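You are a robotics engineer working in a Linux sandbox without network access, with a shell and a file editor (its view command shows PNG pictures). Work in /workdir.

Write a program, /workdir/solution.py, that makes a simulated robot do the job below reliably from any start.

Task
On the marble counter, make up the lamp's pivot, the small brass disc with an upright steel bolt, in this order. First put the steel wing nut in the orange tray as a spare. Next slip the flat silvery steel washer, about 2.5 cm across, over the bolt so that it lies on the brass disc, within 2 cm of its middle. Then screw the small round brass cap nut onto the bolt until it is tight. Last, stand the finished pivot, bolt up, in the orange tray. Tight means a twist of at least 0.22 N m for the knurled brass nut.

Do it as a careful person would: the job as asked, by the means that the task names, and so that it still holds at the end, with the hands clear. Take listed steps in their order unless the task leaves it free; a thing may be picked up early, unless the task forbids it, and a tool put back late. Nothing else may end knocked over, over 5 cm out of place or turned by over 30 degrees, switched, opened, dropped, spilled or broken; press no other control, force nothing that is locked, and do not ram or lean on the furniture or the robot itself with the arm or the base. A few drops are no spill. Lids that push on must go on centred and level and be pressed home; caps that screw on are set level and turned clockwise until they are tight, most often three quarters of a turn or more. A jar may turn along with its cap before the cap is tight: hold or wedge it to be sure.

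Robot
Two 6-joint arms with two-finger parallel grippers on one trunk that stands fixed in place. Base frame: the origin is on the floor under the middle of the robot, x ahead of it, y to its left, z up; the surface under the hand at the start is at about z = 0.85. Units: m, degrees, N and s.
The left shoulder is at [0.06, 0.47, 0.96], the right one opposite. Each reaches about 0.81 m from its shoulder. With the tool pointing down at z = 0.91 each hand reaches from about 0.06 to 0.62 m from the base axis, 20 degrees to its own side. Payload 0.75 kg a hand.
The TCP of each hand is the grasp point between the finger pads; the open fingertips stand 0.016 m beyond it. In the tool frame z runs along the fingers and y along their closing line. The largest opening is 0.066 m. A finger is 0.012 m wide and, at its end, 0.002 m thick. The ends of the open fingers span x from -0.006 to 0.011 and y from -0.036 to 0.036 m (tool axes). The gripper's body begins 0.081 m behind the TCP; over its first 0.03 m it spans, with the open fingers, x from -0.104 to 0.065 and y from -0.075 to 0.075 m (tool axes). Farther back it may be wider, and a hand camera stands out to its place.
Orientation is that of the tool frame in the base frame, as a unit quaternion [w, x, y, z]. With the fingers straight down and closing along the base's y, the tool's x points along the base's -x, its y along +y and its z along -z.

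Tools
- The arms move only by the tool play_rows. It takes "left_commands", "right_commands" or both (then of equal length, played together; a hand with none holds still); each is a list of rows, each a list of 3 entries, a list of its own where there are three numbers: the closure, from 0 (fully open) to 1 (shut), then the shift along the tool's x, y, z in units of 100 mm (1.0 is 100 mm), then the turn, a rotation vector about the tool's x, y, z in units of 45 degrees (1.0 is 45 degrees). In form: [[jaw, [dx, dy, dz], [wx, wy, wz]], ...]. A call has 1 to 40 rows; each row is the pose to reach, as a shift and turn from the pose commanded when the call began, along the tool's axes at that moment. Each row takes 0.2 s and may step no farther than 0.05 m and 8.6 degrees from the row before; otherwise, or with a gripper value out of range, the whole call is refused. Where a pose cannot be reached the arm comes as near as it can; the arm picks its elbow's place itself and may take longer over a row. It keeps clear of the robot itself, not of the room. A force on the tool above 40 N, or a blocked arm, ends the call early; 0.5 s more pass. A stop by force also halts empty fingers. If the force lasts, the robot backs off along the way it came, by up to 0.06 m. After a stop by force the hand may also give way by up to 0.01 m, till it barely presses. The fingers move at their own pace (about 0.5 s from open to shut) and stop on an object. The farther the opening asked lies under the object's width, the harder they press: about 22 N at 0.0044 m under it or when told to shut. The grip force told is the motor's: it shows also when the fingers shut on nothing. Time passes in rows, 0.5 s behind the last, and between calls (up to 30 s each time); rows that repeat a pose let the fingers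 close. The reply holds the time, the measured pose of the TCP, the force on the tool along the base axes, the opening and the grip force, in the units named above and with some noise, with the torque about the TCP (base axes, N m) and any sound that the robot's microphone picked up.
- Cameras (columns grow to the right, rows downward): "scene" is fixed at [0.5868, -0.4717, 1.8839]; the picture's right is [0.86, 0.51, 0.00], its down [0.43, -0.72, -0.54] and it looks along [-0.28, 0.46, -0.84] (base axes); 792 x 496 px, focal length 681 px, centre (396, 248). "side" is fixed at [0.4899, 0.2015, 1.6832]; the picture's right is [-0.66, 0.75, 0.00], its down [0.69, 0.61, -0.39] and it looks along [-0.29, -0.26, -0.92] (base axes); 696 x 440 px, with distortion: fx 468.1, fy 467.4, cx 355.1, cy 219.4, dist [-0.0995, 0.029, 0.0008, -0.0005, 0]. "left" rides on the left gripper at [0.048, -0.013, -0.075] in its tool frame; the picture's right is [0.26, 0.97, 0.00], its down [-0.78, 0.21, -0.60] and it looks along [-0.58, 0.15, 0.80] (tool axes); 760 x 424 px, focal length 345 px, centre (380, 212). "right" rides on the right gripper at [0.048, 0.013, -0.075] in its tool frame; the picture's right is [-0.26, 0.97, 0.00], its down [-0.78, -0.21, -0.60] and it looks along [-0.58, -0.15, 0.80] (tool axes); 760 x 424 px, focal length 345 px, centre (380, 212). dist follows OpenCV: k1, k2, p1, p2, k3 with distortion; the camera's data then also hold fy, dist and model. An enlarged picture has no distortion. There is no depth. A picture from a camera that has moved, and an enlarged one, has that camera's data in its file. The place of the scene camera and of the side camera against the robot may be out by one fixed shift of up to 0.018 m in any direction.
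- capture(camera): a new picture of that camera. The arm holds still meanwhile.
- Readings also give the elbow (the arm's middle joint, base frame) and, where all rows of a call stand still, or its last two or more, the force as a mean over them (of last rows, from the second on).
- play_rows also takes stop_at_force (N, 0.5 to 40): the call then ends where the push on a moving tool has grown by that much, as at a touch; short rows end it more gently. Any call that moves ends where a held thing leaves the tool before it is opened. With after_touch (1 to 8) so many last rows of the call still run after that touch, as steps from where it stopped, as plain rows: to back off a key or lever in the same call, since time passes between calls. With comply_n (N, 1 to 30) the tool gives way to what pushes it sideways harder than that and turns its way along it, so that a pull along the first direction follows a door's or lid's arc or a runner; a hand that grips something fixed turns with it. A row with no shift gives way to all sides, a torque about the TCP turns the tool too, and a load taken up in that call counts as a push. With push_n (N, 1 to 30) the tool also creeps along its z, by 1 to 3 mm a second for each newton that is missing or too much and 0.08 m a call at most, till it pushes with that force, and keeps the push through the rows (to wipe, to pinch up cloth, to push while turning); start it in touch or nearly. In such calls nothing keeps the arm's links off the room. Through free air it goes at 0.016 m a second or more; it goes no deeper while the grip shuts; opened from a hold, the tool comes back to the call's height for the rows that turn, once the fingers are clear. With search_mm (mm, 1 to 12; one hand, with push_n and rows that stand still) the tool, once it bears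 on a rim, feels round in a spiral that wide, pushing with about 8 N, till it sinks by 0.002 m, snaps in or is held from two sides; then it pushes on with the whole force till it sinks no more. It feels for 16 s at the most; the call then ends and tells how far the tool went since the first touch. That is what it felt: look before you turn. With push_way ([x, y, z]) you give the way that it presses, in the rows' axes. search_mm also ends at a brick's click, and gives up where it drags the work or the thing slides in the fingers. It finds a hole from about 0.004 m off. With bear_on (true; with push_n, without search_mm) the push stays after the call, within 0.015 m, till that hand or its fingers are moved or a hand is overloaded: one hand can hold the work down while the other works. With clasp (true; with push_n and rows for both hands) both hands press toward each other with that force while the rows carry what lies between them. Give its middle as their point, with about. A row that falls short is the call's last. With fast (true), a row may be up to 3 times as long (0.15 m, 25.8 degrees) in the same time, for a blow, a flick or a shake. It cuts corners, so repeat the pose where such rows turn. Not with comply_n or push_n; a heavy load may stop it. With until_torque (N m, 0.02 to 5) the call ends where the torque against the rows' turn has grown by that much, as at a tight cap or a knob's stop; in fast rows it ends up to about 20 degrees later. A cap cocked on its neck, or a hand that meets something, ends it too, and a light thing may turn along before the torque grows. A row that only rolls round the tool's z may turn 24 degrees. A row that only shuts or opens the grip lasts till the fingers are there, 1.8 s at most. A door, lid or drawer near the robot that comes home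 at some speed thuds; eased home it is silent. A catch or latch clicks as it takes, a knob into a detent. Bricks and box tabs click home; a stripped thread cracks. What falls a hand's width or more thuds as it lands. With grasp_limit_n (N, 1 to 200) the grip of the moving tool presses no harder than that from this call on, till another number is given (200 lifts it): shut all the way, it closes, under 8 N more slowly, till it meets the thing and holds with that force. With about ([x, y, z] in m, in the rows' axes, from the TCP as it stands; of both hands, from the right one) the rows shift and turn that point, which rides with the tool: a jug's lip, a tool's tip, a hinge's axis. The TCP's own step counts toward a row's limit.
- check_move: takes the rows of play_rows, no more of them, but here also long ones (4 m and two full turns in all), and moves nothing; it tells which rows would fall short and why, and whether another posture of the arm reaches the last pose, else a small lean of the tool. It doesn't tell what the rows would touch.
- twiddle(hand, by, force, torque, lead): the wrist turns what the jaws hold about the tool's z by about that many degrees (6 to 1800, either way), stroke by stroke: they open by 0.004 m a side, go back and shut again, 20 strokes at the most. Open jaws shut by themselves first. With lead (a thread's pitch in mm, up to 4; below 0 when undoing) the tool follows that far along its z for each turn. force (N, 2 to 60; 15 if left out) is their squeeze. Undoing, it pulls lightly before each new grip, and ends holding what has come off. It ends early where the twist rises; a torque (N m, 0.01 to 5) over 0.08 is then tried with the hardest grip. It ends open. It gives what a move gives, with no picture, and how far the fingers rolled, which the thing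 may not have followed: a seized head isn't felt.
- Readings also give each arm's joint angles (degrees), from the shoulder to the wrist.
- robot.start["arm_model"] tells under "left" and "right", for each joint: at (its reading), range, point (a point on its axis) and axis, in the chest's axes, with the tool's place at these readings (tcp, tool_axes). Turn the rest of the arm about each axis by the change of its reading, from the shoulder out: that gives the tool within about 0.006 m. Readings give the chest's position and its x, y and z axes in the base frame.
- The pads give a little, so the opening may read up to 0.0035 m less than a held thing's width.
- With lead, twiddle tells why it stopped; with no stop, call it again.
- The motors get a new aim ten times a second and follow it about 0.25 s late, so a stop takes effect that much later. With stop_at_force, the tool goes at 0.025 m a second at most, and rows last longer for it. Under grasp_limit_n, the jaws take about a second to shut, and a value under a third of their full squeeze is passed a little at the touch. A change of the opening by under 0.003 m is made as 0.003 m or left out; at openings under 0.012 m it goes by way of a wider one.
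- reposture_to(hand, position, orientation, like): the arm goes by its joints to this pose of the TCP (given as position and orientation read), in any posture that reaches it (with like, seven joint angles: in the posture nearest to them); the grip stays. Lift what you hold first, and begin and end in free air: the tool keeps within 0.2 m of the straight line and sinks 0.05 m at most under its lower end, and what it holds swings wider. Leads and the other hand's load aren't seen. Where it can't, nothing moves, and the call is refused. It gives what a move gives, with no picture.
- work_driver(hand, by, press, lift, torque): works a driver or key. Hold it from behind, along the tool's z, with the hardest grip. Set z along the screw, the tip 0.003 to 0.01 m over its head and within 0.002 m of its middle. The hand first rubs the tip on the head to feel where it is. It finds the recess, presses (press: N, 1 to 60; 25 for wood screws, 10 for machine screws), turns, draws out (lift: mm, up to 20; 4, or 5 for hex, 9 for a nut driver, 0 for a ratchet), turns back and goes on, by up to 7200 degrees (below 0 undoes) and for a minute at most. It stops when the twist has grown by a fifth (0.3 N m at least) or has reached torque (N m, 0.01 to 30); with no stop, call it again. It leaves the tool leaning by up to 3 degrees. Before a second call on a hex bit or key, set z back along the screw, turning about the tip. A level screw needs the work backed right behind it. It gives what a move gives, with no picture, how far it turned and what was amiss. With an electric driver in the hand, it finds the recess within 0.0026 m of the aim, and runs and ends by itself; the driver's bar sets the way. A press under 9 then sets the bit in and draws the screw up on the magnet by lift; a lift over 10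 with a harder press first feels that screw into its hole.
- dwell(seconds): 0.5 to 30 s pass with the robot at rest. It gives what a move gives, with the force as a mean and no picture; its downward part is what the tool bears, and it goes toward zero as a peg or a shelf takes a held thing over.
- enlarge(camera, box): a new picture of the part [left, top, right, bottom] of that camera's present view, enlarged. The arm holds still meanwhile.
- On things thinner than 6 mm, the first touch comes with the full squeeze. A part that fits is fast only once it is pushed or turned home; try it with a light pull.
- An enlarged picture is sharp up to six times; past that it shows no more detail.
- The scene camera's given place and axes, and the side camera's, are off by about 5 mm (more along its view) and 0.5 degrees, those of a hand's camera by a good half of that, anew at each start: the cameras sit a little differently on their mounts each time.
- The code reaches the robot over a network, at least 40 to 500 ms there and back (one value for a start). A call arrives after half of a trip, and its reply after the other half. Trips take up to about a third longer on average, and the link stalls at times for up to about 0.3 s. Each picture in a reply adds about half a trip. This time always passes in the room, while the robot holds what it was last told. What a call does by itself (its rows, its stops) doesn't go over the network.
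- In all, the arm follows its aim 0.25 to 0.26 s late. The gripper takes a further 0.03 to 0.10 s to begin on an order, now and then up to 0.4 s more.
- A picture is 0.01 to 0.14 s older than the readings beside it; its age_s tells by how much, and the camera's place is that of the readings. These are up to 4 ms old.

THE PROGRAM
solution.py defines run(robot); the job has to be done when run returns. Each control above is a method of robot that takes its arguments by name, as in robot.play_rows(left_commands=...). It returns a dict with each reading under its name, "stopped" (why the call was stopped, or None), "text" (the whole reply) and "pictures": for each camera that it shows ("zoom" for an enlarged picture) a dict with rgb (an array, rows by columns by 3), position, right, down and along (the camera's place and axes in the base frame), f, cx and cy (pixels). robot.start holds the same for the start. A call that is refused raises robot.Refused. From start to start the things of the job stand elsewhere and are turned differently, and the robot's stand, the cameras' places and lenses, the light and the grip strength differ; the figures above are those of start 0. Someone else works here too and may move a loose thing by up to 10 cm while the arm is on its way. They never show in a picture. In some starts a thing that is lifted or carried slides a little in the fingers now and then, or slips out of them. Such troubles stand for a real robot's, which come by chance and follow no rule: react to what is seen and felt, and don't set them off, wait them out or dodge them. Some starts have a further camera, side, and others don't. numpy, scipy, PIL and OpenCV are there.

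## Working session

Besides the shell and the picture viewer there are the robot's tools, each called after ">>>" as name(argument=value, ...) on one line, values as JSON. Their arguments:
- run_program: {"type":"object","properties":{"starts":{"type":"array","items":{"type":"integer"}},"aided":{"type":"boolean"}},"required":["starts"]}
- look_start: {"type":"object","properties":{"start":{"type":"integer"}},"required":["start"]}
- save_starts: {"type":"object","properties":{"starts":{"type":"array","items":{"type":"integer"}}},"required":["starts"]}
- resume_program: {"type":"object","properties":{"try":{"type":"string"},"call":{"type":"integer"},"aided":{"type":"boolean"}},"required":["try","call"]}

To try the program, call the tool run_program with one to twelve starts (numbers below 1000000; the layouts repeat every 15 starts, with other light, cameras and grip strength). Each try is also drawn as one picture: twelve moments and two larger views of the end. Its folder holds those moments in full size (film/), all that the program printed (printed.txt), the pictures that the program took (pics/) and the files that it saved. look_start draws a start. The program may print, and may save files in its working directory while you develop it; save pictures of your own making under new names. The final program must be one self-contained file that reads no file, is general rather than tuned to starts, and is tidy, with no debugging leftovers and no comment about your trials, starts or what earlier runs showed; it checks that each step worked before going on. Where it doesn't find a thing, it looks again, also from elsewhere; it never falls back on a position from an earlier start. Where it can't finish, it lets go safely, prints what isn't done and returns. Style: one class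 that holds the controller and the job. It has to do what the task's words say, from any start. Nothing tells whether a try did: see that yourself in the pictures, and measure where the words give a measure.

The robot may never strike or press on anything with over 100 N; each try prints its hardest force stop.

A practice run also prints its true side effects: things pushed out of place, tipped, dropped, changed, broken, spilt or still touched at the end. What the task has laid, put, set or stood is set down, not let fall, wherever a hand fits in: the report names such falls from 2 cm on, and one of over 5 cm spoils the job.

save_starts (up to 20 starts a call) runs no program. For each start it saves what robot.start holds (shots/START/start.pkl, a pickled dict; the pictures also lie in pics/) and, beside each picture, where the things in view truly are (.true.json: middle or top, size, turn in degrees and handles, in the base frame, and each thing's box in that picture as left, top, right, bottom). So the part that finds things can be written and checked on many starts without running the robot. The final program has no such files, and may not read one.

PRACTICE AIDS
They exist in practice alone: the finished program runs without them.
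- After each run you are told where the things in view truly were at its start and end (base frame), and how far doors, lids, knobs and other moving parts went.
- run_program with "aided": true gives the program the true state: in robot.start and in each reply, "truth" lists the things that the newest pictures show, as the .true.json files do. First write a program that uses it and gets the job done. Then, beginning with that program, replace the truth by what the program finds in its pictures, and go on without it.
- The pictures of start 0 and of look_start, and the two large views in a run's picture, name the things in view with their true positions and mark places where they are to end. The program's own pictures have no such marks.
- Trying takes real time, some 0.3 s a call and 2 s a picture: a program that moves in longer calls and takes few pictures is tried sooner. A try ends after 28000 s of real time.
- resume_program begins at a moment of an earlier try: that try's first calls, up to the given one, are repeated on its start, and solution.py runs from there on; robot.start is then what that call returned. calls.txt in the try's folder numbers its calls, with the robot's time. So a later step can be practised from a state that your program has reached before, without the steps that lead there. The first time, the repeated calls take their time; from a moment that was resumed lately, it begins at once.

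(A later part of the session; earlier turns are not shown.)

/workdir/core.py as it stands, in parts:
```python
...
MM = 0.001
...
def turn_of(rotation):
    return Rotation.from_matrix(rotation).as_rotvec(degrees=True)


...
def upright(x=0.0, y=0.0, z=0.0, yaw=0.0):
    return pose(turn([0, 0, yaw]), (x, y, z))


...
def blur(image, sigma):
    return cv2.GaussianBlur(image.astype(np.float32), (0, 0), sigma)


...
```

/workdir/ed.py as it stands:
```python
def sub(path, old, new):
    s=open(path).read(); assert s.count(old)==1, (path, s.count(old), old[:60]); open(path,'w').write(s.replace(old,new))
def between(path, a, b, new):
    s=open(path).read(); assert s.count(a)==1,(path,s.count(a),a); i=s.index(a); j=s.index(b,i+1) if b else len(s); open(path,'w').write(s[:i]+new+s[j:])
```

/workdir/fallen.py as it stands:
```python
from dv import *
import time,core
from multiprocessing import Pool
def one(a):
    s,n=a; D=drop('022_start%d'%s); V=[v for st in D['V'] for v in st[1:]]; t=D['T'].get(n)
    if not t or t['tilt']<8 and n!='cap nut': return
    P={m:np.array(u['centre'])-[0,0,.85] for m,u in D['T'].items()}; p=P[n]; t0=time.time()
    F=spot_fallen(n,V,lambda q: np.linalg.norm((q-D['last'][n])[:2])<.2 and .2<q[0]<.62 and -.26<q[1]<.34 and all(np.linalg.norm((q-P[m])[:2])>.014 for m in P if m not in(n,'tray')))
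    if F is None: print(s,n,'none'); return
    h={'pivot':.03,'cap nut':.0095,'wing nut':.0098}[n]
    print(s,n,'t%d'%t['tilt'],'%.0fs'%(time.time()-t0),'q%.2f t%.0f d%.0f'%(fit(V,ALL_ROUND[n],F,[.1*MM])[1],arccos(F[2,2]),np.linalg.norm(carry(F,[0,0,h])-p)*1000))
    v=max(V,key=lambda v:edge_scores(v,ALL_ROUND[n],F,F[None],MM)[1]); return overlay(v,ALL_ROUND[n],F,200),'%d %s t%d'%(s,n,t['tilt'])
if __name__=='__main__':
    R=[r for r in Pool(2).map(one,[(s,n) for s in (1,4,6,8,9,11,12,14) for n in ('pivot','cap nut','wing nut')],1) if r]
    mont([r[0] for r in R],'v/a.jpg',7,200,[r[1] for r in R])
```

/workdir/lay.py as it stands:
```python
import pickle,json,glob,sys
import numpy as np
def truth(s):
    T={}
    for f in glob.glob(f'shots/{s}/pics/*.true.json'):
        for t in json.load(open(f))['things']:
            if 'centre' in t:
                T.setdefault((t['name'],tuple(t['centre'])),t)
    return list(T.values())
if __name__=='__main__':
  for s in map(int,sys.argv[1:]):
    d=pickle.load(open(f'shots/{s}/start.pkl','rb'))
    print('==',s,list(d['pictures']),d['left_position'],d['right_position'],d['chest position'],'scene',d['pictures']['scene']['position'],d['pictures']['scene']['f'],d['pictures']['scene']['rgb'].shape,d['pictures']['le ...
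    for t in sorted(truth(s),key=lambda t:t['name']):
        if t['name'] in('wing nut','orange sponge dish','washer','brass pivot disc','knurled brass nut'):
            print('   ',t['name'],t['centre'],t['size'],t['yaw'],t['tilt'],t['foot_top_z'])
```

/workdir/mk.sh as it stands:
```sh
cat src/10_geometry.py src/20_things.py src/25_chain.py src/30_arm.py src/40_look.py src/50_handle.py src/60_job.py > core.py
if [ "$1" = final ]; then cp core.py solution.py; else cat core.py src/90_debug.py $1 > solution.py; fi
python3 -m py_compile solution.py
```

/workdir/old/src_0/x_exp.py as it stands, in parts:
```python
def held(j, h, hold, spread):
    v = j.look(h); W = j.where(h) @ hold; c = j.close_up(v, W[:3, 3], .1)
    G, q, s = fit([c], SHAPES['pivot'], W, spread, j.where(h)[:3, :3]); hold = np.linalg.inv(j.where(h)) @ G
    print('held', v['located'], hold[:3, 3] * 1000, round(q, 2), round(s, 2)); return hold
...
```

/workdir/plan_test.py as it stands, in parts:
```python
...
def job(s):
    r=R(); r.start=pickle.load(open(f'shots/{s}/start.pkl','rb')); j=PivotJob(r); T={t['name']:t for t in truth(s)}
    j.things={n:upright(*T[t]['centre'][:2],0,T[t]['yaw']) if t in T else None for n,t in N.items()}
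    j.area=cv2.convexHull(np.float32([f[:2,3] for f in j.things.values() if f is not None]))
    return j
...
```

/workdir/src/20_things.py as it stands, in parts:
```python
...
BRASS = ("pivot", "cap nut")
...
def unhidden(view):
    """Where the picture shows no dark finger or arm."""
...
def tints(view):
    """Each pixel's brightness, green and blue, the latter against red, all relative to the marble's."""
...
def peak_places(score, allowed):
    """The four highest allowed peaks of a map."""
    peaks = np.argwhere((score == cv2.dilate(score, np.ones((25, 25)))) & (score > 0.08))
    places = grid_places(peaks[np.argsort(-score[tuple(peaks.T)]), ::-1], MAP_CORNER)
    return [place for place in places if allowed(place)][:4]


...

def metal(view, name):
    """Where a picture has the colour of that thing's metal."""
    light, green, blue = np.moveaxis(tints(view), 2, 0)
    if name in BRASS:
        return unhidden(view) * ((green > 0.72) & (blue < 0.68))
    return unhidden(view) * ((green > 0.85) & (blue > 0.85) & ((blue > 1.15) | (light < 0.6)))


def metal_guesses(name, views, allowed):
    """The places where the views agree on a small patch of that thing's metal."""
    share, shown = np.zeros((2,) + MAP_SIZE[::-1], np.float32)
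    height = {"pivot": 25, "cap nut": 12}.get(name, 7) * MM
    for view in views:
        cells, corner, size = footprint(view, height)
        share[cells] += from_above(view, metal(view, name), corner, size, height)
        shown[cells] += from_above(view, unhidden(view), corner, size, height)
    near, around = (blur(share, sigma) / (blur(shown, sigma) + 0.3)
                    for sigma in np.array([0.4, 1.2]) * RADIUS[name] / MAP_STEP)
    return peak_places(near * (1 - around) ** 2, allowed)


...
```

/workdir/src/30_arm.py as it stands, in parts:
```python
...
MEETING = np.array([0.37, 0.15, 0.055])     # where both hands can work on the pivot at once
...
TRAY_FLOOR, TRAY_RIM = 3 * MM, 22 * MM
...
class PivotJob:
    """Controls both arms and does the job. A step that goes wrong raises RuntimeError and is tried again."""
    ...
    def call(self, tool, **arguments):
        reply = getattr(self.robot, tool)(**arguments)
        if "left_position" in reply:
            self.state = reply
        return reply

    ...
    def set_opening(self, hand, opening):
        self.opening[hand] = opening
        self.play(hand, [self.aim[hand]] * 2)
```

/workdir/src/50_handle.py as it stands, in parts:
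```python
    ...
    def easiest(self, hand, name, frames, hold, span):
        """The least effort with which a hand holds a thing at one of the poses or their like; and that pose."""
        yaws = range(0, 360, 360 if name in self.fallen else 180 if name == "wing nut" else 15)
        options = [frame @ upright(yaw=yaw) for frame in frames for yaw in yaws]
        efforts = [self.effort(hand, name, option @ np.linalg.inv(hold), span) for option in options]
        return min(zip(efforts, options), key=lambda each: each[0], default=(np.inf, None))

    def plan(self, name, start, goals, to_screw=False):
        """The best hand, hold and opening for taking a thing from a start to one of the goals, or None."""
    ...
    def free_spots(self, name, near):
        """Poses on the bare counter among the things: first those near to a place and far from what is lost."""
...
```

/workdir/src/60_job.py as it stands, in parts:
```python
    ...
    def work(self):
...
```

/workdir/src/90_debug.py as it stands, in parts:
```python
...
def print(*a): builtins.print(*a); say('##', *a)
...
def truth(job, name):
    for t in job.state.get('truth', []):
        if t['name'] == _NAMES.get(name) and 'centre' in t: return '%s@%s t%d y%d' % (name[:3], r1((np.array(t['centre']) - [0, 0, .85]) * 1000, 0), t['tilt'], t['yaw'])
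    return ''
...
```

```bash
cd /workdir && python3 - <<'E'
from ed import *
p='src/20_things.py'
between(p,'def metal(view, name):','def metal_guesses','''def metal(view, name):
    """Where a picture may show that thing's metal: brass by its colour, steel by sharp edges far from any colour."""
    light, green, blue = np.moveaxis(tints(view), 2, 0)
    if name in BRASS:
        return unhidden(view) * ((green > 0.72) & (blue < 0.68))
    contrast = cv2.morphologyEx(np.log(light), cv2.MORPH_GRADIENT, np.ones((7, 7)))
    return unhidden(view) * ((contrast > 0.22) & (blur((green < 0.8) | (blue < 0.7), 4) < 0.1))


''')
sub(p,'peak_places(near * (1 - around) ** 2, allowed)','peak_places(near if name in BRASS else near - around, allowed)')
E
sh mk.sh && time python3 fallen.py && python3 fg2.py | cut -c1-400
```

```text
1 wing nut t114 13s q0.70 t115 d1
6 pivot t117 4s q0.59 t115 d2
6 cap nut t180 5s q0.57 t177 d4
6 wing nut t114 22s q0.66 t115 d2
11 cap nut t90 10s q0.75 t90 d2
12 cap nut t0 11s q0.63 t13 d4
14 wing nut t25 19s q0.67 t30 d2
1 cap nut t133 9s q0.72 t132 d1
4 cap nut t0 13s q0.80 t7 d4
8 pivot t118 5s q0.62 t119 d2
9 pivot none
9 cap nut none
9 wing nut t50 34s q0.56 t51 d7
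6 wing nut [ 483. -125.    5.] [array([-8.,  5.]), array([ 51., -34.]), array([  51., -105.]), array([-122.,   75.])]
   [0.49 0.65 0.66] seen 3.0 t116 z7;   [0.44 0.66 0.66] seen 3.0 t115 z7;   [0.23 0.27 0.27] seen 3.0 t41 z9;   [0.18 0.26 0.26] seen 3.0 t42 z12;   [0.19 0.24 0.26] seen 3.0 t59 z6;   [0.18 0.25 0.25] seen 3.0 t44 z8;   [0.33 0.35 0.36] seen 3.0 t50 z5;   [0.29 0.3  0.24] seen 3.0 t49 z5;   [0.22 0.36 0.36] seen 2.9 t56 z9;   [0.26 0.26 0.26] seen 2.9 t49 z11;   [0.25 0.28 0.3 ] seen 3.0 t45 z7;
9 wing nut [339. -73.  11.] [array([-9., -5.]), array([ 51., 184.]), array([78., 85.]), array([ 87., -15.])]
   [0.29 0.42 0.42] seen 1.5 t106 z2;   [0.29 0.34 0.22] seen 1.4 t101 z5;   [0.3  0.34 0.34] seen 1.5 t16 z5;   [0.22 0.32 0.32] seen 1.4 t12 z8;   [0.24 0.27 0.28] seen 1.4 t13 z7;   [0.25 0.28 0.28] seen 1.5 t19 z5;   [0.31 0.33 0.32] seen 1.0 t44 z11;   [0.28 0.31 0.31] seen 1.0 t43 z12;   [0.49 0.56 0.56] seen 1.0 t50 z5;   [0.37 0.56 0.56] seen 1.0 t52 z11;   [0.28 0.35 0.35] seen 1.0 t53 z1
12 cap nut [412.  83.  14.] [array([ 17., -33.]), array([14.,  2.]), array([-11.,  -5.])]
   [0.6  0.62 0.62] seen 2.6 t12 z15;   [0.61 0.63 0.63] seen 2.6 t11 z15;   [0.47 0.47 0.47] seen 2.5 t94 z15;   [0.43 0.59 0.59] seen 2.6 t73 z11;   [0.46 0.42 0.43] seen 2.6 t125 z14;   [0.44 0.46 0.47] seen 2.7 t130 z14;   [0.44 0.48 0.48] seen 2.7 t163 z5;   [0.41 0.51 0.51] seen 2.7 t160 z4;
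real	1m26.302s
user	2m27.942s
sys	0m8.643s
```

```bash
cd /workdir && cat > plan2.py <<'E'
from plan_test import *
def go(j,label):
    T=j.things; t=time.time()
    goals=[T['tray']@upright(e*MM,0,TRAY_FLOOR,y) for e in(-34,34) for y in range(45,136,15)]
    w=j.plan('wing nut',T['wing nut'],goals)
    if w: print(label,w[0],'span',w[2],'hold',turn_of(w[1][:3,:3]).round(),'eff %.1f %.1f'%(j.easiest(w[0],'wing nut',[T['wing nut']],w[1],w[2])[0],j.easiest(w[0],'wing nut',goals,w[1],w[2])[0]),'%.1fs'%(time.time()-t))
    else:
        stop=next((f for f in j.free_spots('wing nut',MEETING*[1,0,0]) if j.plan('wing nut',T['wing nut'],[f])),None)
        print(label,'none; via',stop is not None,'%.1fs'%(time.time()-t))
j=job(6); print({n:f[:2,3].round(3) for n,f in j.things.items()}); j.things['wing nut']=upright(.357,-.056,0,-151); j.things['tray']=upright(.414,-.071,0,73); go(j,36)
j=job(13); j.things['wing nut']=upright(.304,.104,0,95); j.things['pivot']=upright(.344,.123); j.things['washer']=upright(.265,.094); go(j,43)
rng=np.random.default_rng(0)
for s in (1,3,5,7,9,11):
    j=job(s)
    if any(f is None for f in j.things.values()): continue
    for k in range(3):
        y=rng.uniform(0,180); d=42.6+max(7.5,19*abs(np.sin(np.radians(y))))+rng.uniform(0,4)
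        j.things['wing nut']=j.things['tray']@upright(rng.uniform(-.04,.04),rng.choice([-1,1])*d*MM,0,y); go(j,'%d y%.0f'%(s,y))
E
python3 plan2.py
```

```text
{'tray': array([ 0.413, -0.071]), 'pivot': array([0.369, 0.126]), 'cap nut': array([0.33, 0.2 ]), 'washer': array([0.284, 0.168]), 'wing nut': array([0.3  , 0.063])}
36 right span 0.03 hold [ 42. 155.   7.] eff 2.3 1.1 0.3s
43 left span 0.041 hold [ -86. -148.    7.] eff 0.8 1.6 0.2s
1 y115 left span 0.025 hold [  -0. -150.   -0.] eff 1.6 2.2 0.2s
1 y146 right span 0.041 hold [ 86. 148.   7.] eff 1.7 1.6 0.2s
1 y131 right span 0.03 hold [ 44. 164.   4.] eff 1.8 0.8 0.2s
3 y0 right span 0.046 hold [122. 122.  11.] eff 2.8 2.4 0.2s
3 y131 right span 0.03 hold [ 44. 164.   4.] eff 3.1 0.9 0.1s
3 y54 right span 0.025 hold [  0. 150.   0.] eff 3.1 1.8 0.2s
5 y22 none; via False 2.5s
5 y69 right span 0.025 hold [  0. 170.   0.] eff 1.9 2.4 0.1s
5 y123 right span 0.03 hold [ 47. 174.   0.] eff 1.1 1.4 0.1s
7 y24 left span 0.041 hold [146.  84.  26.] eff 3.7 1.8 0.1s
7 y56 left span 0.03 hold [-166.  -45.   29.] eff 0.7 1.0 0.2s
7 y64 right span 0.025 hold [  -0. -150.   -0.] eff 1.3 2.1 0.1s
9 y107 right span 0.025 hold [  0. 180.   0.] eff 3.4 2.5 0.1s
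9 y41 right span 0.041 hold [146.  84.  26.] eff 2.8 1.8 0.2s
9 y150 right span 0.041 hold [ 81. 140.  14.] eff 1.6 1.8 0.2s
11 y11 none; via False 3.1s
11 y81 right span 0.025 hold [  0. 170.   0.] eff 0.4 2.5 0.1s
11 y73 right span 0.025 hold [  0. 150.   0.] eff 1.1 1.9 0.2s
```

```bash
cd /workdir && cat > exp_slip.py <<'E'
def prepare(robot): return PivotJob(robot)
def experiment(j):
    rng=np.random.default_rng()
    names=list(rng.permutation(['wing nut','washer','cap nut','pivot'])[:2])
    todo={n:int(rng.integers(1,8 if n=='pivot' else 4)) for n in names}; print(todo)
    g=PivotJob.glide
    def glide(self,hand,*a,**k):
        g(self,hand,*a,**k); n=self.held[hand]
        if n in todo:
            todo[n]-=1
            if todo[n]<=0:
                del todo[n]; b=truth(self,n); self.set_opening(hand,self.span); self.call('dwell',seconds=.5); self.set_opening(hand,0.0); print('DROP',n,b,'->',truth(self,n))
    PivotJob.glide=glide
    j.work()
E
sh mk.sh exp_slip.py
```

```text
(no output)
```

>>> run_program(starts=[0,2,3,5,7,8,10,13], aided=true)

```text
start 0: the program ran to its end; ended at 1045 s after 802 calls; force stops 0; side effects: soap tray was pushed out of place; picture: runs/023_start0/film.png
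truly, at the start (base frame, m): wing nut middle [0.332, 0.106, 0.86], turned 119.0 degrees; orange sponge dish middle [0.351, -0.04, 0.861], turned 51.0 degrees; washer middle [0.429, 0.06, 0.851], turned 166.0 degrees; brass pivot disc middle [0.451, 0.174, 0.88], turned 18.0 degrees; orange sponge dish top [0.351, -0.04, 0.853], turned 51.0 degrees; knurled brass nut middle [0.38, 0.2, 0.859], turned -90.0 degrees; lamp arm middle [0.533, 0.338, 0.882], turned -172.0 degrees; plywood offcut middle [0.353, -0.302, 0.856], turned -90.0 degrees; lamp arm middle [0.523, 0.418, 0.882], turned -166.0 degrees; two-pin lamp plug middle [0.649, 0.256, 0.857], turned -90.0 degrees; crumpled clear wrapper middle [0.65, 0.083, 0.854]; brass hub cover middle [0.702, 0.362, 0.913], turned -172.0 degrees; long brown board middle [0.731, 0.25, 0.877], turned -75.0 degrees; white carrier bag middle [0.485, 0.599, 0.877]
truly, at the end (base frame, m): wing nut middle [0.306, -0.076, 0.863], turned -178.0 degrees; orange sponge dish middle [0.307, -0.109, 0.861], turned 91.0 degrees; washer middle [0.306, -0.125, 0.86], turned 147.0 degrees; brass pivot disc middle [0.306, -0.126, 0.884], turned -24.0 degrees; orange sponge dish top [0.307, -0.109, 0.853], turned 91.0 degrees; plywood offcut middle [0.353, -0.304, 0.856], turned -90.0 degrees; knurled brass nut middle [0.306, -0.126, 0.913], turned 47.0 degrees; lamp arm middle [0.523, 0.418, 0.882], turned -166.0 degrees; lamp arm middle [0.533, 0.338, 0.882], turned -172.0 degrees; white carrier bag middle [0.485, 0.599, 0.877]; heat gun middle [0.472, 0.7, 0.881], turned -98.0 degrees
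truly, parts that move: left cupboard door turns from 0 (shut) to 100 (open) degrees: 2.2 at the start, 2.2 to 2.2 on the way, 2.2 at the end
{np.str_('washer'): 3, np.str_('pivot'): 6}
Done: find the things.
Done: put the wing nut in the tray.
DROP washer was@(445 149 78) t0 y166 -> was@(445 149 6) t0 y166
Trouble: the washer has slipped from the fingers.
Done: slip the washer over the bolt.
Twist on the cap nut: 0.33 N m.
Done: screw the cap nut tight.
DROP pivot piv@(416 175 42) t1 y-1 -> piv@(416 176 30) t0 y-1
Trouble: the pivot has slipped from the fingers.
Trouble: the tray is not where it was expected.
Trouble: the wing nut is not where it was expected.
Trouble: the pivot is not where it was expected.
Done: stand the pivot in the tray.
Done: see that both stand in the tray.

start 2: the program ran to its end; ended at 1172 s after 856 calls; force stops 0; side effects: none; picture: runs/023_start2/film.png
truly, at the start (base frame, m): wing nut middle [0.328, -0.04, 0.86], turned -89.0 degrees; orange sponge dish middle [0.464, -0.086, 0.861], turned -105.0 degrees; washer middle [0.432, 0.075, 0.851], turned -77.0 degrees; brass pivot disc middle [0.478, 0.142, 0.88], turned -9.0 degrees; orange sponge dish top [0.464, -0.086, 0.853], turned -105.0 degrees; knurled brass nut middle [0.38, 0.15, 0.859], turned -90.0 degrees; plywood offcut middle [0.353, -0.352, 0.856], turned -90.0 degrees; lamp arm middle [0.533, 0.288, 0.882], turned -172.0 degrees; lamp arm middle [0.523, 0.368, 0.882], turned -166.0 degrees; crumpled clear wrapper middle [0.65, 0.033, 0.854]
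truly, at the end (base frame, m): wing nut middle [0.456, -0.12, 0.863], turned 163.0 degrees; orange sponge dish middle [0.465, -0.086, 0.861], turned -105.0 degrees; washer middle [0.471, -0.069, 0.86], turned -132.0 degrees; brass pivot disc middle [0.47, -0.069, 0.884], turned -60.0 degrees; orange sponge dish top [0.465, -0.086, 0.853], turned -105.0 degrees; plywood offcut middle [0.353, -0.352, 0.856], turned -90.0 degrees; white carrier bag middle [0.485, 0.549, 0.877]; lamp arm middle [0.523, 0.368, 0.882], turned -166.0 degrees; lamp arm middle [0.533, 0.288, 0.882], turned -172.0 degrees; knurled brass nut middle [0.47, -0.069, 0.912], turned 19.0 degrees; heat gun middle [0.472, 0.65, 0.881], turned -98.0 degrees; heat gun cord middle [0.329, 0.383, 0.585]
{np.str_('wing nut'): 1, np.str_('washer'): 3}
Done: find the things.
DROP wing nut win@(327 -41 20) t1 y-89 -> win@(327 -40 10) t0 y-89
Trouble: the wing nut has slipped from the fingers.
Done: put the wing nut in the tray.
DROP washer was@(476 142 76) t1 y-77 -> was@(463 142 1) t0 y-77
Trouble: the washer has slipped from the fingers.
Trouble: the pivot is not where it was expected.
Trouble: the pivot has slipped from the fingers.
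Trouble: the pivot is not where it was expected.
Trouble: the washer is not where it was expected.
Done: slip the washer over the bolt.
Twist on the cap nut: 0.38 N m.
Done: screw the cap nut tight.
Done: stand the pivot in the tray.
Done: see that both stand in the tray.

start 3: the program ran to its end; ended at 1111 s after 839 calls; force stops 0; side effects: none; picture: runs/023_start3/film.png
truly, at the start (base frame, m): wing nut middle [0.447, 0.071, 0.86], turned -148.0 degrees; orange sponge dish middle [0.332, -0.063, 0.861], turned 88.0 degrees; washer middle [0.367, 0.043, 0.851], turned -88.0 degrees; brass pivot disc middle [0.408, 0.17, 0.88], turned -119.0 degrees; orange sponge dish top [0.332, -0.063, 0.853], turned 88.0 degrees; knurled brass nut middle [0.33, 0.2, 0.859], turned -90.0 degrees; plywood offcut middle [0.303, -0.302, 0.856], turned -90.0 degrees; lamp arm middle [0.483, 0.338, 0.882], turned -172.0 degrees; lamp arm middle [0.473, 0.418, 0.882], turned -166.0 degrees; crumpled clear wrapper middle [0.6, 0.083, 0.854]; two-pin lamp plug middle [0.599, 0.257, 0.857], turned -90.0 degrees; wood block middle [0.666, 0.013, 0.861], turned -90.0 degrees; brass hub cover middle [0.652, 0.362, 0.913], turned -172.0 degrees
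truly, at the end (base frame, m): wing nut middle [0.332, -0.029, 0.863], turned 133.0 degrees; orange sponge dish middle [0.331, -0.063, 0.861], turned 88.0 degrees; washer middle [0.331, -0.077, 0.86], turned 22.0 degrees; brass pivot disc middle [0.33, -0.077, 0.884], turned -28.0 degrees; orange sponge dish top [0.331, -0.062, 0.853], turned 88.0 degrees; plywood offcut middle [0.303, -0.302, 0.856], turned -90.0 degrees; lamp arm middle [0.473, 0.418, 0.882], turned -166.0 degrees; lamp arm middle [0.483, 0.338, 0.882], turned -172.0 degrees; white carrier bag middle [0.435, 0.599, 0.877]; knurled brass nut middle [0.33, -0.077, 0.912], turned 172.0 degrees; two-pin lamp plug middle [0.599, 0.257, 0.857], turned -90.0 degrees; brass hub cover middle [0.652, 0.362, 0.913], turned -172.0 degrees; heat gun middle [0.422, 0.7, 0.881], turned -98.0 degrees; heat gun cord middle [0.279, 0.433, 0.585]
truly, parts that move: left cupboard door turns from 0 (shut) to 100 (open) degrees: 2.2 at the start, 2.2 to 2.2 on the way, 2.2 at the end
{np.str_('pivot'): 3, np.str_('wing nut'): 2}
Done: find the things.
DROP wing nut win@(412 42 40) t1 y-172 -> win@(412 42 10) t0 y-172
Trouble: the wing nut has slipped from the fingers.
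Done: put the wing nut in the tray.
Done: slip the washer over the bolt.
DROP pivot piv@(385 183 94) t44 y-129 -> piv@(367 170 30) t0 y-141
Trouble: the pivot has slipped from the fingers.
Trouble: the pivot is not where it was expected.
Twist on the cap nut: 0.37 N m.
Done: screw the cap nut tight.
Done: stand the pivot in the tray.
Done: see that both stand in the tray.

start 5: the program ran to its end; ended at 321 s after 288 calls; force stops 0; side effects: none; picture: runs/023_start5/film.png
truly, at the start (base frame, m): wing nut middle [0.287, 0.005, 0.86], turned -102.0 degrees; orange sponge dish middle [0.417, -0.096, 0.861], turned -82.0 degrees; washer middle [0.444, 0.1, 0.851], turned 129.0 degrees; brass pivot disc middle [0.416, 0.187, 0.88], turned -178.0 degrees; orange sponge dish top [0.417, -0.096, 0.853], turned -82.0 degrees; knurled brass nut middle [0.33, 0.2, 0.859], turned -90.0 degrees; lamp arm middle [0.483, 0.338, 0.882], turned -172.0 degrees; plywood offcut middle [0.303, -0.302, 0.856], turned -90.0 degrees; lamp arm middle [0.473, 0.418, 0.882], turned -166.0 degrees; two-pin lamp plug middle [0.599, 0.256, 0.857], turned -90.0 degrees; brass hub cover middle [0.652, 0.362, 0.913], turned -172.0 degrees; crumpled clear wrapper middle [0.6, 0.083, 0.854]; long brown board middle [0.681, 0.25, 0.877], turned -75.0 degrees; white carrier bag middle [0.435, 0.599, 0.877]; wood block middle [0.666, 0.013, 0.861], turned -90.0 degrees
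truly, at the end (base frame, m): wing nut middle [0.423, -0.134, 0.864], turned -172.0 degrees; orange sponge dish middle [0.417, -0.101, 0.861], turned -82.0 degrees; washer middle [0.421, 0.185, 0.856], turned -88.0 degrees; brass pivot disc middle [0.421, 0.184, 0.88], turned -173.0 degrees; orange sponge dish top [0.417, -0.101, 0.853], turned -82.0 degrees; plywood offcut middle [0.303, -0.302, 0.856], turned -90.0 degrees; knurled brass nut middle [0.358, 0.197, 0.859], turned -90.0 degrees; crumpled clear wrapper middle [0.6, 0.083, 0.854]; lamp arm middle [0.483, 0.338, 0.882], turned -172.0 degrees; wood block middle [0.666, 0.013, 0.861], turned -90.0 degrees; two-pin lamp plug middle [0.599, 0.256, 0.857], turned -90.0 degrees
truly, parts that move: mixer tap spout turns from 0 (shut) to 60 (open) degrees: 0 at the start, 0 to 0 on the way, 0 at the end
{np.str_('cap nut'): 2, np.str_('washer'): 3}
Done: find the things.
Done: put the wing nut in the tray.
DROP washer was@(415 185 78) t0 y129 -> was@(383 173 5) t159 y-21
Trouble: the washer has slipped from the fingers.
Trouble: the washer is not where it was expected.
Done: slip the washer over the bolt.
DROP cap nut cap@(369 194 89) t0 y-90 -> cap@(358 197 9) t0 y-90
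Trouble: the cap nut has slipped from the fingers.
Trouble: the cap nut is not where it was expected.
Traceback (most recent call last):
  File "solution.py", line 1673, in run
    j = prepare(robot); experiment(j)
                        ~~~~~~~~~~^^^
  File "solution.py", line 1694, in experiment
    j.work()
    ~~~~~~^^
  File "solution.py", line 1584, in work
    while steps and self.attempt(steps[0][0]):
                    ~~~~~~~~~~~~^^^^^^^^^^^^^
  File "solution.py", line 1571, in attempt
    step()
    ~~~~^^
  File "solution.py", line 1643, in g
    r = f(j, *a, **k); return r
  File "solution.py", line 1552, in screw_nut
    self.run_nut_down()
    ~~~~~~~~~~~~~~~~~^^
  File "solution.py", line 1643, in g
    r = f(j, *a, **k); return r
  File "solution.py", line 1471, in run_nut_down
    heights.append(self.nut_height(view))
                   ~~~~~~~~~~~~~~~^^^^^^
  File "solution.py", line 1643, in g
    r = f(j, *a, **k); return r
  File "solution.py", line 1455, in nut_height
    self.find("cap nut")
    ~~~~~~~~~^^^^^^^^^^^
  File "solution.py", line 1323, in find
    tilt = self.search(name) if self.things[name] is None else 0.0
           ~~~~~~~~~~~^^^^^^
  File "solution.py", line 1643, in g
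    r = f(j, *a, **k); return r
  File "solution.py", line 1065, in search
    tilt = self.seek_fallen(views, name)
  File "solution.py", line 1643, in g
    r = f(j, *a, **k); return r
  File "solution.py", line 1040, in seek_fallen
    frame = spot_fallen(name, views, functools.partial(self.likely, name))
  File "solution.py", line 602, in spot_fallen
    frame, quality, seen = fit(near, solids, frame, spread)
                           ~~~^^^^^^^^^^^^^^^^^^^^^^^^^^^^^
  File "solution.py", line 1619, in fit
    _FITS.append(dict(at=len(_LOG) - 1, views=[(v['n'], v['K'], v['T'].copy()) for v in views], solids=solids, frame=frame.copy(), spread=spread, plane=plane, result=(r[0].copy(),) + r[1:])); return r
                                                ~^^^^^
KeyError: 'n'

start 7: the program ran to its end; ended at 1059 s after 712 calls; force stops 0; side effects: none; picture: runs/023_start7/film.png
truly, at the start (base frame, m): wing nut middle [0.286, -0.004, 0.86], turned -164.0 degrees; orange sponge dish middle [0.394, 0.049, 0.861], turned -168.0 degrees; washer middle [0.287, 0.198, 0.851], turned 174.0 degrees; brass pivot disc middle [0.357, 0.166, 0.88], turned -177.0 degrees; orange sponge dish top [0.394, 0.049, 0.853], turned -168.0 degrees; lamp arm middle [0.483, 0.388, 0.882], turned -172.0 degrees; lamp arm middle [0.473, 0.468, 0.882], turned -166.0 degrees; knurled brass nut middle [0.33, 0.25, 0.859], turned -90.0 degrees; plywood offcut middle [0.303, -0.252, 0.856], turned -90.0 degrees; brass hub cover middle [0.652, 0.412, 0.913], turned -172.0 degrees; two-pin lamp plug middle [0.599, 0.307, 0.857], turned -90.0 degrees; mixer tap spout middle [0.729, -0.38, 1.12], turned to 0.0 degrees (shut 0.0, open 60.0); sanding block middle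 [0.35, -0.791, 0.856], turned -90.0 degrees; white carrier bag middle [0.435, 0.649, 0.877]; long brown board middle [0.681, 0.3, 0.877], turned -75.0 degrees; crumpled clear wrapper middle [0.6, 0.133, 0.854]
truly, at the end (base frame, m): wing nut middle [0.362, 0.041, 0.863], turned 101.0 degrees; orange sponge dish middle [0.394, 0.049, 0.861], turned -168.0 degrees; washer middle [0.411, 0.053, 0.86], turned 164.0 degrees; brass pivot disc middle [0.411, 0.053, 0.884], turned 172.0 degrees; orange sponge dish top [0.394, 0.049, 0.853], turned -168.0 degrees; plywood offcut middle [0.303, -0.252, 0.856], turned -90.0 degrees; lamp arm middle [0.483, 0.388, 0.882], turned -172.0 degrees; lamp arm middle [0.473, 0.468, 0.882], turned -166.0 degrees; white carrier bag middle [0.435, 0.649, 0.877]; knurled brass nut middle [0.411, 0.053, 0.912], turned 67.0 degrees; two-pin lamp plug middle [0.599, 0.307, 0.857], turned -90.0 degrees; brass hub cover middle [0.652, 0.412, 0.913], turned -172.0 degrees
truly, parts that move: mixer tap spout turns from 0 (shut) to 60 (open) degrees: 0 at the start, 0 to 0 on the way, 0 at the end; left cupboard door turns from 0 (shut) to 100 (open) degrees: 2.2 at the start, 2.2 to 2.2 on the way, 2.2 at the end
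{np.str_('washer'): 1, np.str_('wing nut'): 1}
Done: find the things.
DROP wing nut win@(288 -1 16) t1 y-164 -> win@(292 -1 11) t12 y-165
Trouble: the wing nut has slipped from the fingers.
Done: put the wing nut in the tray.
DROP washer was@(284 198 55) t0 y175 -> was@(285 198 1) t0 y175
Trouble: the washer has slipped from the fingers.
Done: slip the washer over the bolt.
Twist on the cap nut: 0.34 N m.
Done: screw the cap nut tight.
Done: stand the pivot in the tray.
Done: see that both stand in the tray.

start 8: the program ran to its end; ended at 1342 s after 934 calls; force stops 0; side effects: none; picture: runs/023_start8/film.png
truly, at the start (base frame, m): wing nut middle [0.28, -0.047, 0.86], turned -72.0 degrees; orange sponge dish middle [0.38, -0.07, 0.861], turned 0.0 degrees; washer middle [0.345, 0.008, 0.851], turned -21.0 degrees; brass pivot disc middle [0.372, 0.136, 0.88], turned 90.0 degrees; orange sponge dish top [0.38, -0.07, 0.853], turned 0.0 degrees; knurled brass nut middle [0.33, 0.2, 0.859], turned -90.0 degrees; lamp arm middle [0.483, 0.338, 0.882], turned -172.0 degrees; plywood offcut middle [0.303, -0.302, 0.856], turned -90.0 degrees; lamp arm middle [0.473, 0.418, 0.882], turned -166.0 degrees; two-pin lamp plug middle [0.599, 0.256, 0.857], turned -90.0 degrees; crumpled clear wrapper middle [0.6, 0.083, 0.854]; brass hub cover middle [0.652, 0.362, 0.913], turned -172.0 degrees; long brown board middle [0.681, 0.25, 0.877], turned -75.0 degrees; wood block middle [0.666, 0.013, 0.861], turned -90.0 degrees
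truly, at the end (base frame, m): wing nut middle [0.347, -0.067, 0.863], turned -91.0 degrees; orange sponge dish middle [0.38, -0.07, 0.861], turned 0.0 degrees; washer middle [0.399, -0.074, 0.86], turned -8.0 degrees; brass pivot disc middle [0.398, -0.073, 0.884], turned 76.0 degrees; orange sponge dish top [0.38, -0.07, 0.853], turned 0.0 degrees; plywood offcut middle [0.303, -0.302, 0.856], turned -90.0 degrees; lamp arm middle [0.473, 0.418, 0.882], turned -166.0 degrees; lamp arm middle [0.483, 0.338, 0.882], turned -172.0 degrees; white carrier bag middle [0.435, 0.599, 0.877]; knurled brass nut middle [0.398, -0.073, 0.913], turned -91.0 degrees; two-pin lamp plug middle [0.599, 0.256, 0.857], turned -90.0 degrees; brass hub cover middle [0.652, 0.362, 0.913], turned -172.0 degrees; heat gun middle [0.422, 0.7, 0.881], turned -98.0 degrees; heat gun cord middle [0.279, 0.433, 0.585]
truly, parts that move: left cupboard door turns from 0 (shut) to 100 (open) degrees: 2.2 at the start, 2.2 to 2.2 on the way, 2.2 at the end
{np.str_('pivot'): 7, np.str_('cap nut'): 3}
Done: find the things.
Done: put the wing nut in the tray.
Trouble: the washer caught on something on its way down.
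Done: slip the washer over the bolt.
DROP cap nut cap@(369 138 91) t0 y-90 -> cap@(370 138 67) t0 y-87
Trouble: the cap nut has slipped from the fingers.
Trouble: the cap nut is not where it was expected.
Twist on the cap nut: 0.31 N m.
Done: screw the cap nut tight.
DROP pivot piv@(376 91 48) t0 y85 -> piv@(385 79 30) t0 y93
Trouble: the pivot has slipped from the fingers.
Trouble: the pivot is not where it was expected.
Done: stand the pivot in the tray.
Done: see that both stand in the tray.

start 10: the program ran to its end; ended at 1026 s after 775 calls; force stops 0; side effects: none; picture: runs/023_start10/film.png
truly, at the start (base frame, m): wing nut middle [0.469, 0.02, 0.86], turned -163.0 degrees; orange sponge dish middle [0.362, -0.136, 0.861], turned 95.0 degrees; washer middle [0.327, 0.099, 0.851], turned -135.0 degrees; brass pivot disc middle [0.454, 0.099, 0.88], turned -40.0 degrees; orange sponge dish top [0.362, -0.136, 0.853], turned 95.0 degrees; knurled brass nut middle [0.38, 0.15, 0.859], turned -90.0 degrees; plywood offcut middle [0.353, -0.352, 0.856], turned -90.0 degrees; lamp arm middle [0.533, 0.288, 0.882], turned -172.0 degrees; crumpled clear wrapper middle [0.65, 0.033, 0.854]; lamp arm middle [0.523, 0.368, 0.882], turned -166.0 degrees; wood block middle [0.716, -0.037, 0.861], turned -90.0 degrees
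truly, at the end (base frame, m): wing nut middle [0.365, -0.169, 0.863], turned 51.0 degrees; orange sponge dish middle [0.362, -0.136, 0.861], turned 95.0 degrees; washer middle [0.36, -0.118, 0.86], turned 89.0 degrees; brass pivot disc middle [0.36, -0.118, 0.884], turned -143.0 degrees; orange sponge dish top [0.362, -0.136, 0.853], turned 95.0 degrees; plywood offcut middle [0.353, -0.352, 0.856], turned -90.0 degrees; knurled brass nut middle [0.36, -0.118, 0.912], turned -24.0 degrees; lamp arm middle [0.523, 0.368, 0.882], turned -166.0 degrees; white carrier bag middle [0.485, 0.549, 0.877]; lamp arm middle [0.533, 0.288, 0.882], turned -172.0 degrees; heat gun middle [0.472, 0.65, 0.881], turned -98.0 degrees; heat gun cord middle [0.329, 0.383, 0.585]
truly, parts that move: left cupboard door turns from 0 (shut) to 100 (open) degrees: 2.2 at the start, 2.2 to 2.2 on the way, 2.2 at the end
{np.str_('pivot'): 7, np.str_('washer'): 3}
Done: find the things.
Done: put the wing nut in the tray.
DROP washer was@(418 99 79) t0 y-125 -> was@(428 99 6) t0 y-125
Trouble: the washer has slipped from the fingers.
Trouble: the washer is not where it was expected.
Done: slip the washer over the bolt.
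Twist on the cap nut: 0.41 N m.
Done: screw the cap nut tight.
DROP pivot piv@(435 96 55) t1 y-117 -> piv@(439 93 30) t0 y-116
Trouble: the pivot has slipped from the fingers.
Done: stand the pivot in the tray.
Done: see that both stand in the tray.

start 13: the program ran to its end; ended at 1192 s after 937 calls; force stops 0; side effects: none; picture: runs/023_start13/film.png
truly, at the start (base frame, m): wing nut middle [0.27, 0.162, 0.86], turned 109.0 degrees; orange sponge dish middle [0.38, -0.039, 0.861], turned -94.0 degrees; washer middle [0.265, 0.094, 0.851], turned 12.0 degrees; brass pivot disc middle [0.344, 0.123, 0.88], turned -33.0 degrees; orange sponge dish top [0.38, -0.039, 0.853], turned -94.0 degrees; knurled brass nut middle [0.33, 0.25, 0.859], turned -90.0 degrees; lamp arm middle [0.483, 0.388, 0.882], turned -172.0 degrees; plywood offcut middle [0.303, -0.252, 0.856], turned -90.0 degrees; lamp arm middle [0.473, 0.468, 0.882], turned -166.0 degrees; two-pin lamp plug middle [0.599, 0.306, 0.857], turned -90.0 degrees; crumpled clear wrapper middle [0.6, 0.133, 0.854]; brass hub cover middle [0.652, 0.412, 0.913], turned -172.0 degrees; long brown board middle [0.681, 0.3, 0.877], turned -75.0 degrees; wood block middle [0.666, 0.063, 0.861], turned -90.0 degrees
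truly, at the end (base frame, m): wing nut middle [0.383, -0.005, 0.863], turned 132.0 degrees; orange sponge dish middle [0.381, -0.04, 0.861], turned -94.0 degrees; washer middle [0.38, -0.056, 0.86], turned -108.0 degrees; brass pivot disc middle [0.379, -0.056, 0.884], turned -168.0 degrees; orange sponge dish top [0.381, -0.04, 0.853], turned -94.0 degrees; plywood offcut middle [0.303, -0.252, 0.856], turned -90.0 degrees; lamp arm middle [0.483, 0.388, 0.882], turned -172.0 degrees; lamp arm middle [0.473, 0.468, 0.882], turned -166.0 degrees; knurled brass nut middle [0.379, -0.056, 0.913], turned -58.0 degrees; white carrier bag middle [0.435, 0.649, 0.877]; two-pin lamp plug middle [0.599, 0.306, 0.857], turned -90.0 degrees; brass hub cover middle [0.652, 0.412, 0.913], turned -172.0 degrees
{np.str_('wing nut'): 1, np.str_('pivot'): 3}
Done: find the things.
DROP wing nut win@(268 163 34) t1 y109 -> win@(268 163 10) t0 y109
Trouble: the wing nut has slipped from the fingers.
Done: put the wing nut in the tray.
Done: slip the washer over the bolt.
DROP pivot piv@(386 172 102) t35 y-39 -> piv@(341 136 30) t0 y-41
Trouble: the pivot has slipped from the fingers.
Trouble: the pivot is not where it was expected.
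Trouble: the left wrist was stopped.
Trouble: the pivot is not where it was expected.
Twist on the cap nut: 0.36 N m.
Done: screw the cap nut tight.
Done: stand the pivot in the tray.
Done: see that both stand in the tray.
```

```bash
cd /workdir && grep -n "##" runs/023_start0/out.txt | cut -c1-150; awk '/DROP pivot/{f=1} f' runs/023_start0/out.txt | cut -c1-200 | head -70
```

```text
1:-1 ## {np.str_('washer'): 3, np.str_('pivot'): 6}
5:30 ## Done: find the things.
49:161 ## Done: put the wing nut in the tray.
69:208   ## DROP washer was@(445 149 78) t0 y166 -> was@(445 149 6) t0 y166
71:208 ## Trouble: the washer has slipped from the fingers.
103:295 ## Done: slip the washer over the bolt.
231:574  ## Twist on the cap nut: 0.33 N m.
232:574 ## Done: screw the cap nut tight.
270:651   ## DROP pivot piv@(416 175 42) t1 y-1 -> piv@(416 176 30) t0 y-1
273:657 ## Trouble: the pivot has slipped from the fingers.
283:674 ## Trouble: the tray is not where it was expected.
291:678 ## Trouble: the wing nut is not where it was expected.
305:695 ## Trouble: the pivot is not where it was expected.
344:789 ## Done: stand the pivot in the tray.
354:799 ## Done: see that both stand in the tray.
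651   ## DROP pivot piv@(416 175 42) t1 y-1 -> piv@(416 176 30) t0 y-1
656   !! play_rows stopped in row 6 (left hand): the held thing left the tool; the commanded pose is now the measured one
657   travel x10 L tips(341.9 -57.7 80.5) z(11.5 -15.7) r-8 lag(1 -2 1) F(-9 16 -6) w0.0 
657 ## Trouble: the pivot has slipped from the fingers.
657 > clear_hands  t1575
658  set_opening x1 L tips(341.9 -58.1 81.3) z(11.5 -15.7) r-8 lag(1 -1 0) F(-9 17 -5) w43.7 grip0
661  travel x3 L tips(338.9 -53.3 107.2) z(11.8 -16.0) r-8 lag(-1 1 12) F(14 -27 4) w43.7 
663 > stow_pivot  t1586
663  > stow_wing_nut  t1586
667   travel x4 L tips(252.0 378.3 163.1) z(0.3 -0.9) r-26 lag(-2 1 -3) F(9 -7 4) w43.7 
670   travel x3 R tips(341.5 -19.4 112.3) z(-0.3 0.4) r-58 lag(-0 2 -4) F(-16 -27 -8) w66.1 
674   seek x1 tray q0.86/0.59 (306.3 -110.4 0.0) tra@(307 -109 11) t0 y91
674   sight x2 tray q0.86/0.59 at(306.3 -110.4) moved(0.0 0.0) tra@(307 -109 11) t0 y91
674 ## Trouble: the tray is not where it was expected.
674 > clear_hands  t1606
674 > stow_pivot  t1606
674  > stow_wing_nut  t1606
674   > pick wing nut right t1607
675    travel x1 R tips(368.4 -20.0 109.3) z(1.1 2.0) r-4 lag(1 0 -3) F(-17 -24 -8) w45.9 
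678    seek x0 wing nut q0.29/0.38 False win@(306 -76 14) t0 y-178
678    sight RAISED q0.29/0.38
678 ## Trouble: the wing nut is not where it was expected.
678 > clear_hands  t1615
678 > stow_pivot  t1615
678  > stow_wing_nut  t1615
678   > search wing nut t1615
680    travel x2 R tips(288.0 -40.7 165.5) z(-7.7 -1.7) r-46 lag(-4 -2 12) F(17 27 7) w66.1 
685    seek x1 wing nut q0.73/1.00 (305.9 -78.7 3.0) win@(306 -76 14) t0 y-178
686   travel x1 R tips(276.2 -79.7 139.4) z(-0.3 0.3) r-60 lag(-1 -0 9) F(12 19 5) w66.1 
689   sight x1 tray q0.87/0.95 at(304.1 -111.7) moved(0.0 0.0) tra@(307 -109 11) t0 y91
690   sight x1 wing nut q0.73/1.00 at(305.9 -78.7) moved(0.0 0.0) win@(306 -76 14) t0 y-178
690  > pick pivot right t1636
691   travel x1 R tips(336.8 -54.7 122.9) z(0.1 0.6) r-5 lag(2 0 -3) F(-16 -21 -8) w44.0 
695   seek x1 pivot q0.81/0.74 (329.1 6.6 0.0) piv@(329 8 30) t0 y-24
695   sight x2 pivot q0.81/0.74 at(329.1 6.6) moved(0.0 0.0) piv@(329 8 30) t0 y-24 cap@(329 8 59) t0 y46
695 ## Trouble: the pivot is not where it was expected.
695 > clear_hands  t1645
695 > stow_pivot  t1645
695  > stow_wing_nut  t1645
696   travel x1 R tips(278.4 -80.0 113.4) z(-0.2 0.3) r-60 lag(-3 1 10) F(12 20 4) w44.0 
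699   sight x1 tray q0.86/0.79 at(304.2 -111.5) moved(0.0 0.0) tra@(307 -109 11) t0 y91
700   sight x1 wing nut q0.73/1.00 at(306.1 -78.7) moved(-0.0 0.0) win@(306 -76 14) t0 y-178
700  > pick pivot right t1654
701   travel x1 R tips(326.2 3.7 110.7) z(0.8 1.9) r-1 lag(2 2 -5) F(-14 -24 -8) w44.0 
704   sight x1 pivot q0.71/0.75 at(329.1 6.0) moved(0.0 0.0) piv@(329 8 30) t0 y-24 cap@(329 8 59) t0 y46
706   settle x2 miss(-0.3 1.1 2.8) R tips(329.0 4.3 76.2) z(0.0 -0.4) r-1 lag(0 1 -4) F(-16 -28 -7) w44.0
709   sight x1 pivot q0.73/0.95 at(328.9 6.1) moved(-0.1 0.0) piv@(329 8 30) t0 y-24 cap@(329 8 59) t0 y46
711   settle x2 miss(-0.3 -0.9 -0.0) R tips(328.8 6.4 56.0) z(0.0 0.1) r-1 lag(-0 -0 15) F(17 28 4) w44.0
714   sight x1 pivot q0.73/0.95 at(329.4 5.8) moved(0.0 0.0) piv@(329 8 30) t0 y-24 cap@(329 8 59) t0 y46
717   settle x3 miss(0.6 -0.2 0.9) R tips(328.6 5.9 49.1) z(0.3 0.3) r-1 lag(1 -1 17) F(12 22 -0) w44.0
719   lower x2 miss(-0.0 -0.3 -0.9) R tips(329.1 5.7 48.2) z(0.3 0.5) r-1 lag(1 -1 14) F(14 27 3) w44.0 
722   lower x3 miss(-0.7 2.0 1.8) R tips(329.7 3.1 42.2) z(-0.2 -0.4) r-1 lag(-1 0 -3) F(-5 -8 1) w44.0 
723   set_opening x1 R tips(329.7 3.4 42.0) z(-0.2 -0.4) r-1 lag(-1 0 -3) F(1 0 4) w26.3 grip22
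723  > put right tray t1693
727   travel x4 R tips(305.0 -127.9 83.4) z(-0.5 0.0) r7 lag(-1 -1 10) F(12 17 0) w26.3 piv@(306 -124 73) t1 y-23
729   sight_hold x0 q0.73/0.66 hold(-0.0 -0.4 59.2) up(-0.1 -0.0) piv@(306 -124 73) t1 y-23
730   sight x1 tray q0.76/0.51 at(307.0 -111.6) moved(0.1 -0.1) tra@(307 -109 11) t0 y91
732   settle x2 miss(1.1 -0.2 -0.9) R tips(304.4 -130.7 74.0) z(-0.3 0.2) r7 lag(0 -1 10) F(11 17 -1) w26.3
734   sight_hold x0 q0.74/0.66 hold(-0.0 -0.5 59.0) up(0.1 0.0) piv@(305 -127 63) t1 y-23
735   sight x1 tray q0.77/0.57 at(307.0 -109.7) moved(-0.0 0.1) tra@(307 -109 11) t0 y91
745   settle x10 miss(-0.2 -0.7 -1.9) R tips(306.3 -127.4 72.9) z(0.8 1.3) r7 lag(2 2 6) F(-4 -3 -5) w26.3
750   lower x5 miss(-0.9 -1.1 0.6) R tips(306.7 -127.3 65.9) z(0.5 0.7) r7 lag(1 1 -4) F(-7 -10 -1) w26.3 piv@(308 -123 54) t1 y-23
755   settle x5 miss(-0.3 -0.3 -1.2) R tips(306.4 -127.8 72.2) z(0.8 1.2) r7 lag(-0 -1 9) F(6 10 -4) w26.3
759   lower x4 miss(0.7 1.6 0.3) R tips(305.2 -130.1 66.2) z(0.3 0.2) r6 lag(0 1 -5) F(-6 -7 -0) w26.3 piv@(307 -126 54) t1 y-23
762   settle x3 miss(0.2 0.3 1.1) R tips(305.9 -128.4 69.9) z(0.5 0.7) r6 lag(2 3 14) F(-1 -1 -11) w26.3
767   lower x5 miss(-0.1 -0.8 1.7) R tips(306.0 -127.7 64.8) z(-0.0 0.0) r7 lag(1 1 -4) F(-10 -13 -4) w26.3 piv@(307 -124 53) t1 y-23
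770   settle x3 miss(-0.2 0.0 0.1) R tips(306.3 -128.1 70.9) z(0.6 1.0) r6 lag(-0 -0 10) F(11 18 -1) w26.3
773   lower x3 miss(0.4 0.7 -0.4) R tips(305.5 -129.2 66.9) z(0.3 0.5) r6 lag(0 -0 -5) F(-3 -6 -0) w26.3 piv@(307 -125 55) t1 y-23
776   lower x3 miss(0.4 0.9 1.0) R tips(305.2 -129.8 60.0) z(-0.0 -0.2) r6 lag(-0 -0 -5) F(-5 -6 1) w26.3 piv@(306 -126 48) t1 y-24
782   lower x6 miss(0.2 0.8 -0.6) R tips(305.3 -129.7 46.6) z(-0.3 -0.2) r6 lag(-1 0 -7) F(2 2 5) w26.3 piv@(306 -126 35) t1 y-24
```

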